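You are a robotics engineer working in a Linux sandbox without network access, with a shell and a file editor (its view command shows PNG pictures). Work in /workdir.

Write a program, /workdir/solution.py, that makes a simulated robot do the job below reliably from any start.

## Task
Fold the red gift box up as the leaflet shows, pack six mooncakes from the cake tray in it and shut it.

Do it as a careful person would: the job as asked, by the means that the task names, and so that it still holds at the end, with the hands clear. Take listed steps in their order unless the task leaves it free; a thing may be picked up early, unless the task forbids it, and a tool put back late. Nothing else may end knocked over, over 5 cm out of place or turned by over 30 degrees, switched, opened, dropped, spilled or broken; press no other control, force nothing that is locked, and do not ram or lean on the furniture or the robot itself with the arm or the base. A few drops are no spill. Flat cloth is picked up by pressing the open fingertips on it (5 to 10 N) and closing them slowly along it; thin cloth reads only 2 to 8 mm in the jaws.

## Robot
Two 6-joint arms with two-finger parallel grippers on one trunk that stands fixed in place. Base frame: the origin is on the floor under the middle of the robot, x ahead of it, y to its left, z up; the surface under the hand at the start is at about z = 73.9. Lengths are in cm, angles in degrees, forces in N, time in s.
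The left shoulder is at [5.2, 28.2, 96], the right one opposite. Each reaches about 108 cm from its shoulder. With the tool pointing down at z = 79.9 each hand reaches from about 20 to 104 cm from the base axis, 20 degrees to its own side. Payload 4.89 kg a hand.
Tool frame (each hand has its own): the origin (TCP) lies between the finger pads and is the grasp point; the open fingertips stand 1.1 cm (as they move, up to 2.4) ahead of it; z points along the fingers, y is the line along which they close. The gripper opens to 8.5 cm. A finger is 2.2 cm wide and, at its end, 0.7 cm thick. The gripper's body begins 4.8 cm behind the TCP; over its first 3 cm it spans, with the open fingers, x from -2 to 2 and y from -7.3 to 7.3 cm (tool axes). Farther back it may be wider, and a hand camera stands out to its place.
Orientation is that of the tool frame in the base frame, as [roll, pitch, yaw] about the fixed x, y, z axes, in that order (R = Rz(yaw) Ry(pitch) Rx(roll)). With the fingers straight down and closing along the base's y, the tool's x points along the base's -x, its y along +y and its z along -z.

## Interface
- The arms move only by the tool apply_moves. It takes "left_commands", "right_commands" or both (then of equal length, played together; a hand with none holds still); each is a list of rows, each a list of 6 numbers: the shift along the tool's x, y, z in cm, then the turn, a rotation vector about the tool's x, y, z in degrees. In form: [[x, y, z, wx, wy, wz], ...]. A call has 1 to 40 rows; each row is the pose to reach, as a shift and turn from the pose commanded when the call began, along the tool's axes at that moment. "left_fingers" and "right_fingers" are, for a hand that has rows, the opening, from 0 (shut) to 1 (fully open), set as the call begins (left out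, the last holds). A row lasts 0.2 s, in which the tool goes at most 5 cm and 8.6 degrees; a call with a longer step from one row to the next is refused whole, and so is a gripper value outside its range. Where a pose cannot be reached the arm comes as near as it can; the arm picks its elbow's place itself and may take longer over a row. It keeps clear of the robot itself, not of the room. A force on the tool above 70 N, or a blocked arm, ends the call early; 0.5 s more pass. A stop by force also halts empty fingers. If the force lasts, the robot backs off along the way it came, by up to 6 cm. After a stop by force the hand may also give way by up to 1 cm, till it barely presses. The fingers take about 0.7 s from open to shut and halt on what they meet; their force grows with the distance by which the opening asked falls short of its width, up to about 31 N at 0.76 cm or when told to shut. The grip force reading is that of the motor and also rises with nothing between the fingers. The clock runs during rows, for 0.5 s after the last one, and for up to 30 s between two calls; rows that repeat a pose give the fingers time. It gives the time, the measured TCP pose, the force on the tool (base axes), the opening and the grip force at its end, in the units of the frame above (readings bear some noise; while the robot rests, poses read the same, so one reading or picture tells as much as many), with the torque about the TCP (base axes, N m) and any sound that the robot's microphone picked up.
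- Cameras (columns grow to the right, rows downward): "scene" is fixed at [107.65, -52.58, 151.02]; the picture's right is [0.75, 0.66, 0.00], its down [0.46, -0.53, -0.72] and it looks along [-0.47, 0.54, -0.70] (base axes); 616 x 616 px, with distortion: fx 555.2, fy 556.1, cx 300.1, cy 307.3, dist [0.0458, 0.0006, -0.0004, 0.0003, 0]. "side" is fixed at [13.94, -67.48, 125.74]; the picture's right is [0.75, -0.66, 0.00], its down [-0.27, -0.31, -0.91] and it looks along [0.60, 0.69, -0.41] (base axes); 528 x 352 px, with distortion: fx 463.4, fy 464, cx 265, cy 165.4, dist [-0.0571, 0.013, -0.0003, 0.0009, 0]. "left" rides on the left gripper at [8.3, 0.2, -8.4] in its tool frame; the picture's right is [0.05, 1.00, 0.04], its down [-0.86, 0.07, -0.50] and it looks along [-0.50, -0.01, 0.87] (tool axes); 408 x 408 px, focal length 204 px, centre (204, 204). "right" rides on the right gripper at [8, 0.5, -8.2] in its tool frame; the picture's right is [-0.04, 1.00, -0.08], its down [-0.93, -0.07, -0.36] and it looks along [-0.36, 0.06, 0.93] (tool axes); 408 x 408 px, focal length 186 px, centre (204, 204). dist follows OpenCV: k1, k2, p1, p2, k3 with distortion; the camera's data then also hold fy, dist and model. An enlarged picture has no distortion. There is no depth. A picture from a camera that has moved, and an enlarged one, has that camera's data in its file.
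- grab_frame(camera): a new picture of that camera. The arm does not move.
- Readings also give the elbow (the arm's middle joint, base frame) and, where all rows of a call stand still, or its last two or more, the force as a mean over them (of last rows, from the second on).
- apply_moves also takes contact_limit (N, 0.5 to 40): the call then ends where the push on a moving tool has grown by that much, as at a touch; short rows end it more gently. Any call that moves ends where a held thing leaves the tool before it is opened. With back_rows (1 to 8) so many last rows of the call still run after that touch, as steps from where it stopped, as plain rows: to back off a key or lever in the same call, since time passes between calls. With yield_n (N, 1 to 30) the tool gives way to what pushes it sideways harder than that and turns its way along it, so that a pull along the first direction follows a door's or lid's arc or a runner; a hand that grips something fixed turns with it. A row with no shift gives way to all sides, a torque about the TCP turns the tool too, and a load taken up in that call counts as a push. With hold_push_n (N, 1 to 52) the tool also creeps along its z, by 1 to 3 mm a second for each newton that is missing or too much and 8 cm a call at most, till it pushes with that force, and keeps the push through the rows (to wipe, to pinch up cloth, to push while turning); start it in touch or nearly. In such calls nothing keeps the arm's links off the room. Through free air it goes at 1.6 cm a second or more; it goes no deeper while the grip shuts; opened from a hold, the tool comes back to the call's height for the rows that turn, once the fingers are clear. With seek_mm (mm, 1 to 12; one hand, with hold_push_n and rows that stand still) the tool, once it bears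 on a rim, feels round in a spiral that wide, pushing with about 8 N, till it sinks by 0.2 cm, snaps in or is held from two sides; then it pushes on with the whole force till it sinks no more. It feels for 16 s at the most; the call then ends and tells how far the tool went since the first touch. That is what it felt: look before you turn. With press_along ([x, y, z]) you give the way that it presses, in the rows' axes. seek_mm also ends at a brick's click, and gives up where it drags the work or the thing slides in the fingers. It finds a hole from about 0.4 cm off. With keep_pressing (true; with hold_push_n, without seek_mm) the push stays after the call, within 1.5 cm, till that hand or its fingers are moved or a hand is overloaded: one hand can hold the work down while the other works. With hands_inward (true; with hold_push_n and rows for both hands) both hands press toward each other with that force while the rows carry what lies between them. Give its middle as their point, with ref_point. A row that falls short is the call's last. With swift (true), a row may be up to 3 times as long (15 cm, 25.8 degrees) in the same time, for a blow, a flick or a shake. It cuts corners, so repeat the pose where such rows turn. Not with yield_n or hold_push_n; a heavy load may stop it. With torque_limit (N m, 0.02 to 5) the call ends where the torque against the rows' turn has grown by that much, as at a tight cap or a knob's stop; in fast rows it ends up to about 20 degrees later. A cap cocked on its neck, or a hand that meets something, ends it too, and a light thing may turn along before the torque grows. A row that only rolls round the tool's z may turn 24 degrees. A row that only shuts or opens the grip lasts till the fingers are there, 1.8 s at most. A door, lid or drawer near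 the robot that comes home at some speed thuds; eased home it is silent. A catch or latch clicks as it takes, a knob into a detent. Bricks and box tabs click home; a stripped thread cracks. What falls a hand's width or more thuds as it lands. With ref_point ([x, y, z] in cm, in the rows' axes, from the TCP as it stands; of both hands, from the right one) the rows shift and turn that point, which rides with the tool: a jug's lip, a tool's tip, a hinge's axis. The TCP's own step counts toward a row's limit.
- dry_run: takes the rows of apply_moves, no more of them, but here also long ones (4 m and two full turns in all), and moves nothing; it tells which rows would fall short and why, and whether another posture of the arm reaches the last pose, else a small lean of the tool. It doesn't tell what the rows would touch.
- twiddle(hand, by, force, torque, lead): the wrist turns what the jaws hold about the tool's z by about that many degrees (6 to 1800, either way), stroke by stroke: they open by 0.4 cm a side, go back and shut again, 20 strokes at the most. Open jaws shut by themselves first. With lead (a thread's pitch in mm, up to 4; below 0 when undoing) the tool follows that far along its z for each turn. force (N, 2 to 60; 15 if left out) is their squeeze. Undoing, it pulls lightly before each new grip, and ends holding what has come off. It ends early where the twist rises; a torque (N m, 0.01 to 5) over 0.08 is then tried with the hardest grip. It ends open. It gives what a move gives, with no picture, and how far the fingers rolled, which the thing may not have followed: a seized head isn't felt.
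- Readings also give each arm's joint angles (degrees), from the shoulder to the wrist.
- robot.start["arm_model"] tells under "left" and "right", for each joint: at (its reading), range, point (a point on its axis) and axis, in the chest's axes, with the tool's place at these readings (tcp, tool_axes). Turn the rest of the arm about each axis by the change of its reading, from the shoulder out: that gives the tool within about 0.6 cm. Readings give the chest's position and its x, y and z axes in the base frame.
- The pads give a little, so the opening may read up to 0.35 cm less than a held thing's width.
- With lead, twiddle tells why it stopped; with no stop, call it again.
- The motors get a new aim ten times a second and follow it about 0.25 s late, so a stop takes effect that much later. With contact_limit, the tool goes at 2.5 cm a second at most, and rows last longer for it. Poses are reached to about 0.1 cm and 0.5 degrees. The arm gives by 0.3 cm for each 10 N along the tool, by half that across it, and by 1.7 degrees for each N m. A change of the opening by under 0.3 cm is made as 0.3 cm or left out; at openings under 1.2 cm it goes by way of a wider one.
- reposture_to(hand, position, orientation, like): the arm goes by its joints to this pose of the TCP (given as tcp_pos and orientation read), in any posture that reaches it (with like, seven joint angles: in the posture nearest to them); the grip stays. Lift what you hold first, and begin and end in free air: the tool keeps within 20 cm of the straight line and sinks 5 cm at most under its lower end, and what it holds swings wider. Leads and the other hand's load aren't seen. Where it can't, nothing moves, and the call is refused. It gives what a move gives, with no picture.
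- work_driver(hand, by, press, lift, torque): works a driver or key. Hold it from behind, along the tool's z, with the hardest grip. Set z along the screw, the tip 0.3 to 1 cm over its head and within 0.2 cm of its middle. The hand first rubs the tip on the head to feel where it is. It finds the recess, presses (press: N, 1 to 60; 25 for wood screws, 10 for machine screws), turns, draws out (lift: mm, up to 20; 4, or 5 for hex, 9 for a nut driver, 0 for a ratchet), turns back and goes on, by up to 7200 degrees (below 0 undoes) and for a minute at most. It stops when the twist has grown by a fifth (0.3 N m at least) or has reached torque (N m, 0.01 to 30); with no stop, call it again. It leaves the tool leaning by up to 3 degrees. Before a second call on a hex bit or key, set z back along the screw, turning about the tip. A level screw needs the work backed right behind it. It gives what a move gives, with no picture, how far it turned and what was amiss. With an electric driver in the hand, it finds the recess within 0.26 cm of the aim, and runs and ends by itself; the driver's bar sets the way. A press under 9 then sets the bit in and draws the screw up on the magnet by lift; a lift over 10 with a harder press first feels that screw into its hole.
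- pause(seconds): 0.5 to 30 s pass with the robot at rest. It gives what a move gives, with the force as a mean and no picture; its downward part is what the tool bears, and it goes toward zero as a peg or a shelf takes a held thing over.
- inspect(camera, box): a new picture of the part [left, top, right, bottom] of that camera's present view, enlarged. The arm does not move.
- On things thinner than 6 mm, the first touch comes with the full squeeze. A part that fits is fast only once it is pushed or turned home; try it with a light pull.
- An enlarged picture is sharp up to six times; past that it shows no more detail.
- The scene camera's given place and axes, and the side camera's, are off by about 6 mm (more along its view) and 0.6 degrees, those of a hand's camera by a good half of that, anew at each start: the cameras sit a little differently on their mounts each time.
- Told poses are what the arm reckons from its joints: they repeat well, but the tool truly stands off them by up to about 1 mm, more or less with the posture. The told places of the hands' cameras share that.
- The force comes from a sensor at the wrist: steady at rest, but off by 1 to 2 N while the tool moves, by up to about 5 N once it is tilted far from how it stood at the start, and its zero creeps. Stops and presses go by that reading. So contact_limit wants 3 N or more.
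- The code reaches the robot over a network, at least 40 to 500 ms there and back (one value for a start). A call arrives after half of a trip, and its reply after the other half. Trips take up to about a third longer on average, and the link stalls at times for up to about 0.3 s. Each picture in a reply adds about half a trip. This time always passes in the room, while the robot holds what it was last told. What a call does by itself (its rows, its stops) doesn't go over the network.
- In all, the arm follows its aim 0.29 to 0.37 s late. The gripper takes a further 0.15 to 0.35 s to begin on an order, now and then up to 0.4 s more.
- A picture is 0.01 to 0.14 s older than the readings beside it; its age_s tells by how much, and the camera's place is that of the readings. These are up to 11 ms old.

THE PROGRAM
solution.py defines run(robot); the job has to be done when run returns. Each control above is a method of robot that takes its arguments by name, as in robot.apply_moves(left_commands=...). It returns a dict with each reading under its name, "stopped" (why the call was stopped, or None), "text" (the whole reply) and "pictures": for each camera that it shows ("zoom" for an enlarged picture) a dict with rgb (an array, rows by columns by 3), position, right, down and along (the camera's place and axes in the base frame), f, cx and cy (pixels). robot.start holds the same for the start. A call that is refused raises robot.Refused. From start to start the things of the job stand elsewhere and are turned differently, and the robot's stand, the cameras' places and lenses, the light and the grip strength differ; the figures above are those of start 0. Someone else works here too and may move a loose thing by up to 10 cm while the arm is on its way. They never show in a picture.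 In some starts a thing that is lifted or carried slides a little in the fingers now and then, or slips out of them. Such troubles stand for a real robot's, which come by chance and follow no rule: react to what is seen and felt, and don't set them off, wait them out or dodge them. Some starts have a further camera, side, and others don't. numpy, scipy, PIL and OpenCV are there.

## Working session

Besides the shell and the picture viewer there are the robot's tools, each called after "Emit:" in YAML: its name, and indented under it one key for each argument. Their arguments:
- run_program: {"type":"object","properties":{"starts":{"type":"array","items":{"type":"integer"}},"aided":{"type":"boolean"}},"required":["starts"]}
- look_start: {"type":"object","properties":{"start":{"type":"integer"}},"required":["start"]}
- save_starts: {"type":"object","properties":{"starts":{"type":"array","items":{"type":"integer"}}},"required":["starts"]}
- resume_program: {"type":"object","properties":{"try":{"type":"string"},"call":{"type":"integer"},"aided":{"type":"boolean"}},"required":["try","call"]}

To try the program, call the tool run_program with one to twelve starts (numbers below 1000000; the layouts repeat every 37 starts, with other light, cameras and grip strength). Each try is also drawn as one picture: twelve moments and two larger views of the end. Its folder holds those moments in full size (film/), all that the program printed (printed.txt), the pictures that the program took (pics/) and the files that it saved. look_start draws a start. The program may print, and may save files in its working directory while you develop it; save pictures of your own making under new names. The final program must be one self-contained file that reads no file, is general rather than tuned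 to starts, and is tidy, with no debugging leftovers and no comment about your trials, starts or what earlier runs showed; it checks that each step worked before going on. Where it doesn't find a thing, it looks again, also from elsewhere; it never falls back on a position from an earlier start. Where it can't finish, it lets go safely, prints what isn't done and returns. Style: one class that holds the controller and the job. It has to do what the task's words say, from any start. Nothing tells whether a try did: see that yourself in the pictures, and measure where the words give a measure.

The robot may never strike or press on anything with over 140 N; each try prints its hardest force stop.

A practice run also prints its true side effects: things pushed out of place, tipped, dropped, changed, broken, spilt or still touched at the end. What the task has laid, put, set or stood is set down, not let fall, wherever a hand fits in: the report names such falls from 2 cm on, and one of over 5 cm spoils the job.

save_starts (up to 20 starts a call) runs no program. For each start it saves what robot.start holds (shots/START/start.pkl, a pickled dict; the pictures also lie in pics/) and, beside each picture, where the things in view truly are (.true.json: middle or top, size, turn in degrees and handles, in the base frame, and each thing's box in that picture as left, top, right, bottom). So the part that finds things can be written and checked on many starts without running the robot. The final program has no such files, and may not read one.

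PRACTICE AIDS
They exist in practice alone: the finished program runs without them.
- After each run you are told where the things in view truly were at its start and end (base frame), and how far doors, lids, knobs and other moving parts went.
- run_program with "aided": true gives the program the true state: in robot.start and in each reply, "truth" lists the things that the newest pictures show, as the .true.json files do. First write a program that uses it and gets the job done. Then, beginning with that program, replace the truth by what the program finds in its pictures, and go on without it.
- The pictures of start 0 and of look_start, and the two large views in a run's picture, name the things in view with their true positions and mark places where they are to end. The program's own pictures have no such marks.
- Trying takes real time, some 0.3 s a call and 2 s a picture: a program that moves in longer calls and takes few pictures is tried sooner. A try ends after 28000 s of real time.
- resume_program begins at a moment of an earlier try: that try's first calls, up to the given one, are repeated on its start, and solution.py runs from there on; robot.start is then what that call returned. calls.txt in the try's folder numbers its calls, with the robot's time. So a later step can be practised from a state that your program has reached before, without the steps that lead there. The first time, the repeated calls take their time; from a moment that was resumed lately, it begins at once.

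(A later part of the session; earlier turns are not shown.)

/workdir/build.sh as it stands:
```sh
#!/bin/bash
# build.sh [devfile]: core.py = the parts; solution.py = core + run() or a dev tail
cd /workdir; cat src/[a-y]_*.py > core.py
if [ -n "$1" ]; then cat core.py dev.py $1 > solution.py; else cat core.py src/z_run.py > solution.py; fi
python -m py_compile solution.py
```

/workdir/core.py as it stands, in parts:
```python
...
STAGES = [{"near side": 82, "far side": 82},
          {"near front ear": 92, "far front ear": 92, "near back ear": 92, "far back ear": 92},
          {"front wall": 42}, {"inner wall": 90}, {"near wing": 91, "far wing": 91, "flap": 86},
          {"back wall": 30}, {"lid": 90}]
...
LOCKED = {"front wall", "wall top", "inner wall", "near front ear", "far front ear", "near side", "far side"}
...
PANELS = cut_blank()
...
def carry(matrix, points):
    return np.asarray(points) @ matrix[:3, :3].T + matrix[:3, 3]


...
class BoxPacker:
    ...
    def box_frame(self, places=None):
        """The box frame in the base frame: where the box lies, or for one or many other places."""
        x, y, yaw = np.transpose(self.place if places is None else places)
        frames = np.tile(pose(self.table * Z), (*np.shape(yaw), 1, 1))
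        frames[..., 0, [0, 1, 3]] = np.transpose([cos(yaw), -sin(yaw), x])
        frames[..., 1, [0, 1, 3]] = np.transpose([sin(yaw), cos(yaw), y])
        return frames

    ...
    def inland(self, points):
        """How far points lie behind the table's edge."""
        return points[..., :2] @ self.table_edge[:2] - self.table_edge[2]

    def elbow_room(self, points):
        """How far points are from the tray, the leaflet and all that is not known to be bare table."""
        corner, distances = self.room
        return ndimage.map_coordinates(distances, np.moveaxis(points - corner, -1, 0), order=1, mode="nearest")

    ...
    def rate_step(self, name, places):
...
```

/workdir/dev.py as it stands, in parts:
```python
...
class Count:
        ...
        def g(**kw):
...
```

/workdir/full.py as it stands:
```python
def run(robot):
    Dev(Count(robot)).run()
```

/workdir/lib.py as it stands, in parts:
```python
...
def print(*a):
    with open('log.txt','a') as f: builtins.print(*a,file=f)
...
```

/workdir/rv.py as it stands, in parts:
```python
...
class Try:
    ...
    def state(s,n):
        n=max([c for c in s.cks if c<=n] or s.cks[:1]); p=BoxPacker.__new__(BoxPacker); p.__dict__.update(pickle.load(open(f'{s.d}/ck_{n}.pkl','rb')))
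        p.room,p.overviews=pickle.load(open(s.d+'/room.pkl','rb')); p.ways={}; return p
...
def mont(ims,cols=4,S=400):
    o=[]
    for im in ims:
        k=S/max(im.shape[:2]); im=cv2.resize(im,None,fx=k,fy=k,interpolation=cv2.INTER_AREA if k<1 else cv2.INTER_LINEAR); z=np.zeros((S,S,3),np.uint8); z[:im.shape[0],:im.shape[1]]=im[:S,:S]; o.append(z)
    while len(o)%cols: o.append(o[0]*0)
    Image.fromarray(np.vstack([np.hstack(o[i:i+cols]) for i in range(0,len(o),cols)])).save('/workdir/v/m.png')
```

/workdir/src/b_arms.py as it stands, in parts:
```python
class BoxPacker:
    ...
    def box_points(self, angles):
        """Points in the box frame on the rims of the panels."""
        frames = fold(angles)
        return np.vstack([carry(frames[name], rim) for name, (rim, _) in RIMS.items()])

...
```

View /workdir/runs/050_start24/film.png

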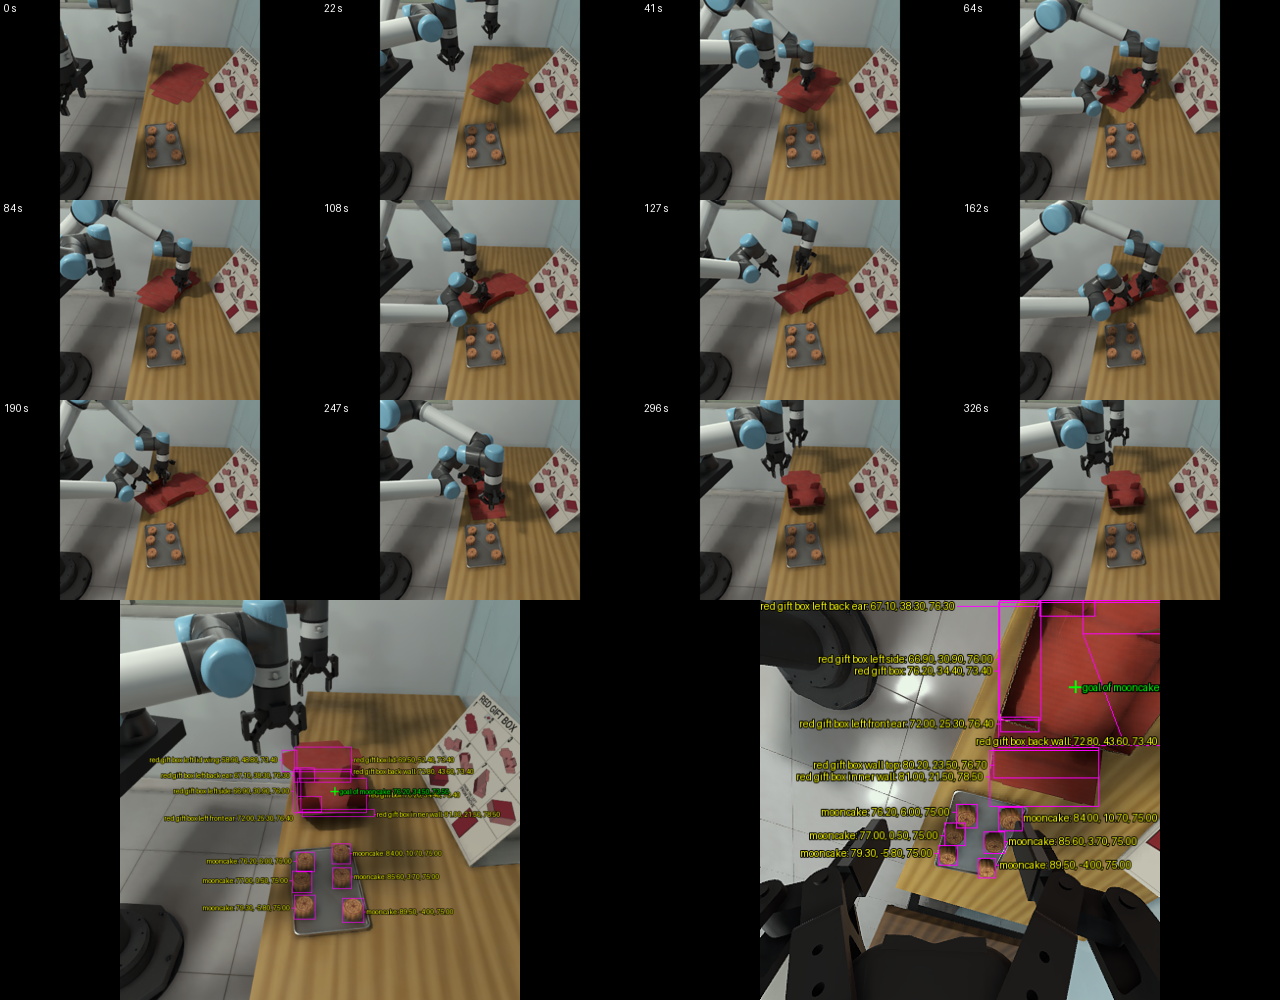

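View /workdir/runs/050_start29/film.png

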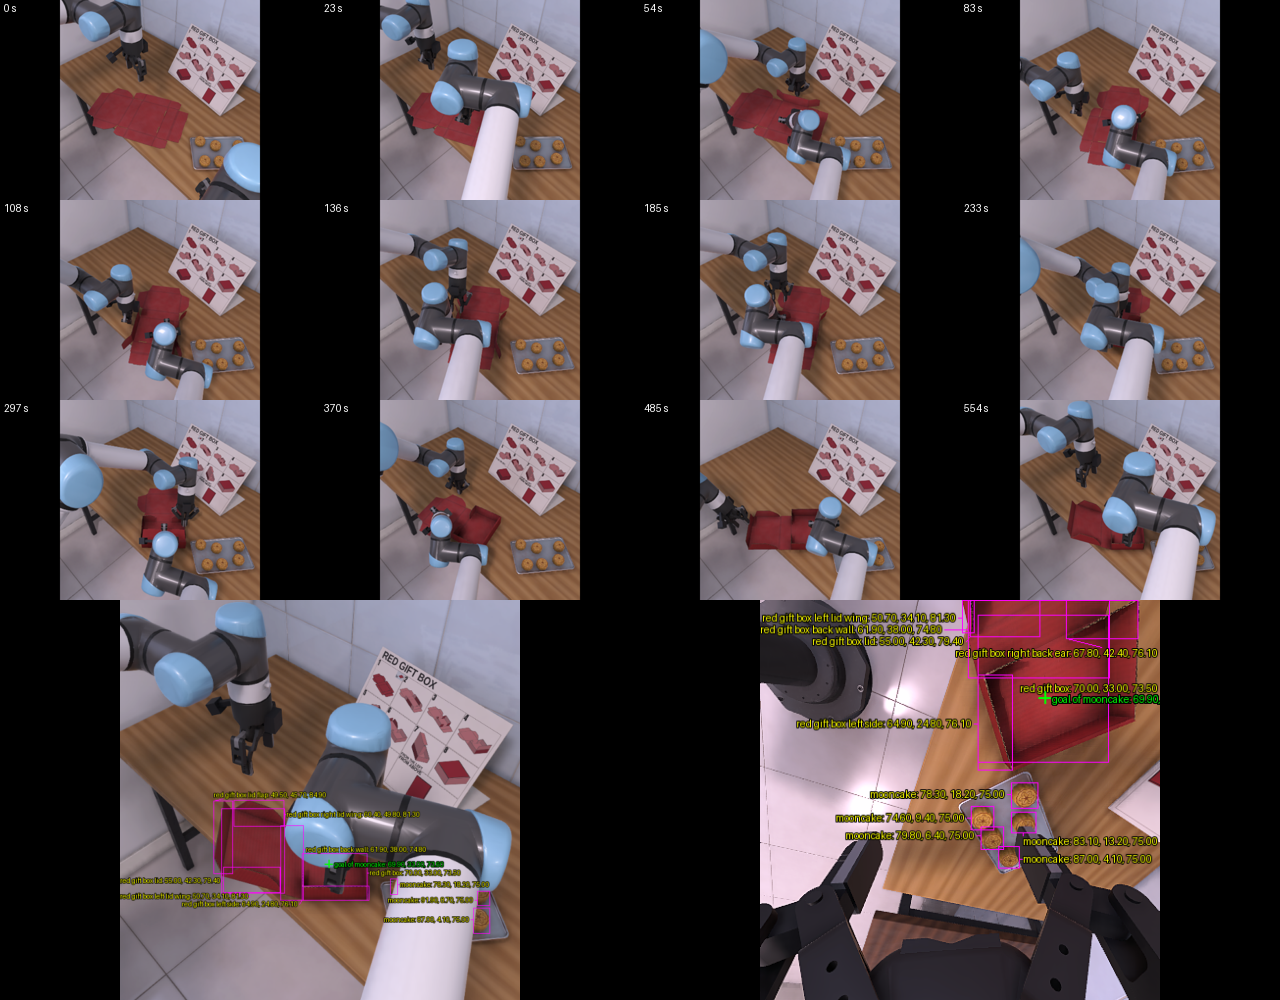

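```bash
cd /workdir && grep -E "chart|slide|LOOK|\[\(" runs/050_start29/log.txt | cut -c1-150 | head -32; cat t4.py t2.py layouts.py rv.py
```

```text
chart 73.38 [ 0.97  0.22 60.14] [82.93 11.02] {'scene': array([-0.2 , -0.05, -0.11,  0.07,  0.09,  0.12]), 'right': array([-0.06,  0.17,  0.18,  0.49,
   far side [('l', [0.0, -0.0, -0.0]), ('r', [15.0, -25.0, -30.0])] [1.16]
   slide [67.31 44.73 38.07] -> [ 65.81  35.73 -41.93] left 2.8 False
   near side [('l', [0.0, -0.0, -0.0]), ('r', [15.0, -0.0, -35.0])] [1.42]
   near front ear [('r', [90.0, -0.0, -10.0]), ('l', [-90.0, -0.0, 22.0])] [0.86]
   far front ear [('r', [90.0, -0.0, -10.0]), ('l', [-90.0, -0.0, 22.0])] [1.35]
   near back ear [('l', [-90.0, -0.0, 10.0]), ('r', [90.0, -0.0, -22.0])] [1.35]
   far back ear [('l', [-90.0, -0.0, 10.0]), ('r', [90.0, -0.0, -22.0])] [1.35]
   front wall [('r', [90.0, -0.0, -0.0]), ('l', [0.0, -0.0, 15.0])] [0.35]
   slide [ 66.32  35.47 -42.89] -> [ 67.82  32.47 -32.89] left 2.8 False
   LOOK FAILED 142 [ 66.32  35.47 -42.89]  24/55 22/110 79/119 fw=39 ns=82 fs=79
   LOOK FAILED 142 [ 66.32  35.47 -42.89]  24/55 22/110 79/119 fw=39 ns=82 fs=79
   inner wall [('r', [0.0, -0.0, -35.0]), ('l', [-90.0, -0.0, 20.0])] [1.57]
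   LOOK FAILED 160 [ 68.13  32.13 -32.95]  47/82 130/151 70/172 fw=40 ns=79 fs=81
   LOOK FAILED 160 [ 68.13  32.13 -32.95]  48/83 131/153 70/172 fw=40 ns=79 fs=81
   slide [ 68.04  32.58 -32.64] -> [66.54 35.58 27.36] left 2.8 False
   LOOK FAILED 192 [ 68.04  32.58 -32.64]  64/122 62/106 50/91 
   LOOK FAILED 192 [ 68.04  32.58 -32.64]  64/122 62/106 50/91 
   far wing [('l', [0.0, -0.0, -0.0]), ('r', [-15.0, -34.0, -34.0])] [0.36]
   slide [66.87 35.66 27.62] -> [69.87 32.66 57.62] left 2.8 False
   near wing [('r', [0.0, -0.0, -0.0]), ('l', [-30.0, -0.0, 15.0])] [0.8]
   flap [('l', [-90.0, -0.0, -0.0]), ('r', [15.0, -25.0, -30.0])] [0.73]
   back wall [('l', [0.0, -0.0, 25.0]), ('r', [0.0, -22.0, -0.0])] [0.61]
chart 73.38 [ 0.97  0.22 60.07] [82.58 10.07] {'scene': array([-0.2 , -0.05, -0.11,  0.07,  0.09,  0.12]), 'right': array([-0.06,  0.17,  0.18,  0.49,
chart 73.38 [ 0.97  0.22 60.15] [82.58 10.07] {'scene': array([-0.2 , -0.05, -0.11,  0.07,  0.09,  0.12]), 'right': array([-0.06,  0.17,  0.18,  0.49,
from t2 import *
import time,sys
np.set_printoptions(precision=0,suppress=True,linewidth=200)
for i,q in enumerate(load()):
    if len(sys.argv)>1 and str(i) not in sys.argv[1:]: continue
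    p=q; p.chart_table([v for c,v in p.overviews.items() if c!='side' and c in p.warm_level]); t=time.time()
    out=[str(i),str(p.place)]
    def slide(place,way): u='T'*int(p.under_tray()); p.place=place; out.append(f'>{place}{way.hand[0]}{u}')
    p.slide=slide
    stages=[dict(s) for s in STAGES]
    try:
        while stages:
            name,way=p.choose(stages); p.angles[name]=stages[0].pop(name)
            if name=='inner wall': p.angles|={'front wall':90,'wall top':90}
            out.append(''.join(w[0] for w in name.split())+':'+way[0].hand[0]+str([w is way for w in p.ways[name]].index(True)))
            stages=[s for s in stages if s]
    except RuntimeError as e: out.append(str(e))
    print(*out,round(time.time()-t))
for k,w in p.ways.items():
    if w[0][1].opening==0 and k!='lid': print(k,*[f"{j}{x[1].hand[0]}{attitude_of(x[1].poses[0])}".replace(' ','').replace('.',',') for j,x in enumerate(w)])
p.room=np.zeros(3),np.full((1,1,1),99.); p.table_edge[2]=30
print({k:[round(float(p.rate([x],[[65,10,0]])[1][0]),1) for x in w[:4]] for k,w in p.ways.items()})
from core import *
import pickle
def load():
    out=[]
    for d in pickle.load(open('/tmp/P.pkl','rb')):
        p=BoxPacker(d['robot']); p.__dict__.update({k:d[k] for k in('table','place','mount_error','card_red','warm_level')}); out.append(p)
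    return out
def mont(ims,cols,f='v/m.png'):
    ims=[np.dstack([i]*3) if i.ndim==2 else i for i in ims]
    while len(ims)%cols: ims.append(ims[0]*0)
    cv2.imwrite(f,np.clip(np.vstack([np.hstack(ims[i:i+cols]) for i in range(0,len(ims),cols)]),0,255).astype(np.uint8)[...,::-1])
if __name__=='__main__':
    ims=[]
    for p in load():
        for c in('scene','right'):
            v=p.overviews[c]; w=np.log((v['rgb'][...,0]+4)/(v['rgb'][...,2]+4))
            im=cv2.applyColorMap(np.clip((w+.4)*110,0,255).astype(np.uint8),cv2.COLORMAP_TURBO)[...,::-1]
            ims.append(cv2.resize(im*(.4+.6*v['open'][...,None]),(190,190),interpolation=cv2.INTER_AREA))
    mont(ims,8)
import json,glob,pickle,numpy as np
def truth(i):
    T={};cakes=[]
    for f in glob.glob(f'/workdir/shots/{i}/pics/*.true.json'):
        for t in json.load(open(f))['things']:
            T[t['name']]=t
            if t['name']=='mooncake' and t['centre'] not in [c['centre'] for c in cakes]: cakes.append(t)
    T['cakes']=cakes
    return T
def start(i): return pickle.load(open(f'/workdir/shots/{i}/start.pkl','rb'))
# rebuilds the program's state and views from a try's folder
import sys,glob,pickle,os; sys.path.insert(0,'/workdir')
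from core import *
from PIL import Image
np.set_printoptions(precision=2,suppress=True,linewidth=200)
def many(f):
    out=[]
    with open(f,'rb') as h:
        while True:
            try: out.append(pickle.load(h))
            except EOFError: return out
class Try:
    def __init__(s,run):
        s.d='/workdir/runs/'+run; V=[v for v in many(s.d+'/views.pkl')]
        fs=sorted((f for f in glob.glob(s.d+'/pics/*.png')),key=lambda f:int(os.path.basename(f).split('_')[0]))
        V=[v for v in V if v[0]>0]; fs=fs[len(fs)-len(V):]
        s.V={v[0]:(*v,f) for v,f in zip(V,fs)}
        s.cks=sorted(int(f.split('ck_')[1][:-4]) for f in glob.glob(s.d+'/ck_*'))
    def state(s,n):
        n=max([c for c in s.cks if c<=n] or s.cks[:1]); p=BoxPacker.__new__(BoxPacker); p.__dict__.update(pickle.load(open(f'{s.d}/ck_{n}.pkl','rb')))
        p.room,p.overviews=pickle.load(open(s.d+'/room.pkl','rb')); p.ways={}; return p
    def rgb(s,n): return np.array(Image.open(s.V[n][4]).convert('RGB'))
    def view(s,p,n):
        _,cam,pic,reading,f=s.V[n]; p.reading=reading; v=p.view(cam,{**pic,'rgb':s.rgb(n)}); v['rgb']=s.rgb(n); return v
def mont(ims,cols=4,S=400):
    o=[]
    for im in ims:
        k=S/max(im.shape[:2]); im=cv2.resize(im,None,fx=k,fy=k,interpolation=cv2.INTER_AREA if k<1 else cv2.INTER_LINEAR); z=np.zeros((S,S,3),np.uint8); z[:im.shape[0],:im.shape[1]]=im[:S,:S]; o.append(z)
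    while len(o)%cols: o.append(o[0]*0)
    Image.fromarray(np.vstack([np.hstack(o[i:i+cols]) for i in range(0,len(o),cols)])).save('/workdir/v/m.png')
```

```bash
cd /workdir && ./build.sh full.py && cat > t5.py <<'E'
from rv import *
import matplotlib; matplotlib.use('Agg'); import matplotlib.pyplot as plt
E
python t5.py; cat > t5.py <<'E'
from rv import *
ims=[]
for run in sys.argv[1:]:
    T=Try(run); p=T.state(14)
    G=np.array(list(itertools.product(np.arange(55,90,1.5),np.arange(10,55,1.5),np.arange(-100,101,10))),float)
    G=G[p.inland(G)>8]
    print(run,p.table_edge,p.tray)
    for stage in STAGES:
        rim=p.box_points(p.angles)[::3]; F=p.box_frame(G)
        pts=np.vstack([PANELS['floor'][3],rim])@F[:,:3,:3].transpose(0,2,1)+F[:,None,:3,3]
        ok=np.all(p.elbow_room(pts[:,4:])>1,1)&np.all(p.inland(pts[:,:4])>0.5,1)&(np.hypot(G[:,0]-6,G[:,1]+42)<112); P=G[ok]
        for name in stage:
            c,r=p.rate_step(name,P)
            print(f'  {name:15s}',len(P),(r>0.3).sum(),'best',P[r.argmax()],round(r.max(),1),'by yaw',' '.join(f'{y}:{r[P[:,2]==y].max():.1f}' for y in range(-90,91,10) if (P[:,2]==y).any() and r[P[:,2]==y].max()>-5))
        p.angles|=stage
        if 'inner wall' in stage: p.angles|=dict.fromkeys(LOCKED,90)
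    h=(p.room[1]<0).sum(2); g=p.room[0][:2]+np.moveaxis(np.mgrid[:h.shape[0],:h.shape[1]],0,-1)
    im=np.dstack([h*9,(p.inland(g)>0)*90+0*h,(h>0)*160]).astype(np.uint8)
    for sy in (42,-42): im[np.abs(np.hypot(g[...,0]-6,g[...,1]-sy)-91.7)<.5]=255
    im[(np.abs(g%10)<1).all(-1)]=200
    for q in carry(p.box_frame(),p.box_points(dict.fromkeys(PANELS,0))): im[tuple(np.round(q[:2]-p.room[0][:2]).astype(int))]=(255,80,80)
    ims.append(cv2.resize(im[::-1,::-1],None,fx=4,fy=4,interpolation=0))
mont(ims,2,604)
E
time python t5.py 050_start24 050_start29
```

```text
050_start24 [ 0.98  0.17 68.42] [81.89  1.6 ]
  near side       758 32 best [ 73.  34. -90.] 1.9 by yaw -90:1.9 -80:1.7 -70:1.7 -60:1.4 -50:-3.0 -40:0.2 -30:1.2 -20:-0.2 -10:-0.2 0:-0.2 10:0.3 20:-2.7 70:-5.0 80:-4.5 90:-4.1
  far side        758 136 best [74.5 38.5 20. ] 2.0 by yaw -90:-1.8 -80:1.0 -70:1.5 -60:1.5 -50:-4.8 -40:0.3 -30:1.5 -20:1.3 -10:1.5 0:1.9 10:2.0 20:2.0 30:2.0 40:1.7 50:0.7 60:0.7 70:0.7 80:0.3 90:-1.4
  near front ear  953 133 best [73.  38.5 10. ] 2.0 by yaw -90:-4.2 -80:-1.8 -70:0.2 -60:1.8 -40:1.0 -30:2.0 -20:2.0 -10:2.0 0:2.0 10:2.0 20:2.0 30:1.2 40:-2.8 50:-4.2 60:-4.1 70:-2.4 80:-3.0 90:-3.0
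  far front ear   953 20 best [ 73.  37. -70.] 1.4 by yaw -90:-1.0 -80:0.9 -70:1.4 -60:1.3 -50:-1.1 -40:0.7 -30:0.6 -20:-1.9 -10:-4.5
  near back ear   953 172 best [73.  41.5 10. ] 2.0 by yaw -90:-2.2 -80:-2.4 -70:-0.7 -60:1.0 -50:-5.0 -40:1.8 -30:2.0 -20:2.0 -10:2.0 0:2.0 10:2.0 20:2.0 30:1.0 40:-2.4 50:-4.4
  far back ear    953 30 best [ 76.  28. -70.] 2.0 by yaw -90:-1.1 -80:0.6 -70:2.0 -60:2.0 -50:-0.2 -40:1.5 -30:1.2 -20:-1.6 -10:-3.8
  front wall      962 36 best [ 74.5  23.5 -80. ] 2.0 by yaw -90:0.6 -80:2.0 -70:2.0 -60:0.7 -30:-3.1 -20:-3.0 -10:-2.0 0:-1.5 10:0.2 20:0.7 30:0.9 40:1.4 50:1.4 60:1.4 70:1.4 80:0.1 90:-1.6
  inner wall      1221 1 best [ 77.5  28.  -20. ] 0.3 by yaw -60:-4.8 -40:-1.2 -30:-0.2 -20:0.3 -10:-0.5 0:-0.5 10:-0.5 20:-0.5 30:-0.5
  near wing       1398 26 best [85.  26.5 70. ] 1.6 by yaw 20:-4.9 40:-4.1 50:-0.3 60:1.2 70:1.6 80:1.3 90:1.2
  far wing        1398 153 best [85.  32.5 70. ] 1.2 by yaw 0:-1.7 10:0.8 20:1.1 30:1.2 40:1.2 50:1.2 60:1.2 70:1.2 80:1.2 90:1.2
  flap            1398 169 best [77.5 22.  20. ] 1.8 by yaw 0:-3.2 10:0.9 20:1.8 30:1.4 40:1.3 50:1.6 60:1.3 70:1.3 80:1.3 90:1.3
  back wall       1726 119 best [74.5 31.  10. ] 2.0 by yaw -30:-3.0 -20:1.8 -10:2.0 0:2.0 10:2.0 20:2.0 30:2.0 40:2.0 50:0.8 60:-0.8 70:-2.5 80:-2.3 90:-3.2
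  lid             2050 0 best [76. 22. 10.] -4.2 by yaw 10:-4.2
050_start29 [ 0.97  0.22 60.14] [82.93 11.02]
  near side       1057 118 best [ 62.5  40.  -90. ] 1.9 by yaw -90:1.9 -80:1.5 -70:1.5 -60:1.5 -50:1.9 -40:1.9 -30:1.9 -20:1.8 -10:0.6 0:1.1 10:1.1 20:0.6 30:-1.2 40:-2.5 50:-3.5 60:-3.6 70:-2.6 80:-3.0 90:-2.7
  far side        1057 304 best [62.5 47.5 20. ] 2.0 by yaw -90:-1.2 -80:1.4 -70:1.4 -60:1.3 -50:1.4 -40:1.4 -30:1.4 -20:1.4 -10:1.5 0:2.0 10:2.0 20:2.0 30:2.0 40:2.0 50:2.0 60:1.9 70:0.9 80:0.9 90:0.9
  near front ear  1226 299 best [61.  50.5 10. ] 2.0 by yaw -80:-1.8 -70:-1.2 -60:1.0 -50:1.9 -40:2.0 -30:2.0 -20:2.0 -10:2.0 0:2.0 10:2.0 20:2.0 30:2.0 40:1.3 50:-0.5 60:-1.4 70:-1.4 80:-1.5 90:-0.9
  far front ear   1226 105 best [ 62.5  47.5 -50. ] 2.0 by yaw -90:-0.5 -80:0.2 -70:1.3 -60:2.0 -50:2.0 -40:2.0 -30:2.0 -20:1.5 -10:1.1 0:-3.1
  near back ear   1226 347 best [61.  50.5 10. ] 2.0 by yaw -90:-4.9 -80:-1.5 -70:-2.4 -60:0.0 -50:1.3 -40:2.0 -30:2.0 -20:2.0 -10:2.0 0:2.0 10:2.0 20:2.0 30:2.0 40:1.3 50:-0.1 60:-2.1 70:-3.2 80:-4.6 90:-3.9
  far back ear    1226 142 best [ 62.5  47.5 -50. ] 2.0 by yaw -90:-1.2 -80:-0.2 -70:1.2 -60:1.6 -50:2.0 -40:2.0 -30:2.0 -20:2.0 -10:1.1 0:-1.8
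  front wall      1232 119 best [ 64.   29.5 -70. ] 2.0 by yaw -90:-1.4 -80:2.0 -70:2.0 -60:2.0 -50:2.0 -40:0.1 -30:0.6 -20:1.0 -10:-2.1 0:-0.7 10:0.8 20:1.4 30:1.4 40:1.4 50:1.4 60:1.4 70:1.4 80:1.4 90:0.0
  inner wall      1641 31 best [64. 37. 10.] 2.0 by yaw -70:-4.0 -60:-3.0 -50:-1.9 -40:0.9 -30:1.9 -20:2.0 -10:2.0 0:2.0 10:2.0 20:0.5 30:-0.5 40:-0.5
  near wing       1993 85 best [70.  29.5 60. ] 2.0 by yaw -70:-4.0 10:-4.9 20:-2.6 30:-2.4 40:-0.8 50:2.0 60:2.0 70:1.9 80:1.6 90:2.0
  far wing        1993 316 best [68.5 34.  40. ] 1.4 by yaw 0:-1.7 10:0.3 20:1.3 30:1.4 40:1.4 50:1.4 60:1.4 70:1.4 80:1.4 90:1.4
  flap            1993 295 best [68.5 31.  50. ] 1.7 by yaw -70:-3.7 -60:-4.9 0:-2.8 10:0.2 20:1.3 30:1.7 40:1.3 50:1.7 60:1.3 70:1.3 80:1.2 90:1.2
  back wall       2296 259 best [64. 40. 10.] 2.0 by yaw -70:-4.4 -60:-3.5 -50:-1.7 -40:1.4 -30:1.8 -20:1.8 -10:2.0 0:2.0 10:2.0 20:2.0 30:2.0 40:2.0 50:2.0 60:2.0 70:2.0 80:1.7 90:0.9
  lid             2602 0 best [67. 28. 20.] -2.2 by yaw -40:-3.8 -30:-4.1 -10:-4.7 0:-3.9 10:-3.1 20:-2.2 30:-3.5 40:-3.7Traceback (most recent call last):
  File "/workdir/t5.py", line 2, in <module>
    import matplotlib; matplotlib.use('Agg'); import matplotlib.pyplot as plt
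    ^^^^^^^^^^^^^^^^^
ModuleNotFoundError: No module named 'matplotlib'

real	0m11.108s
user	0m10.640s
sys	0m0.668s
```

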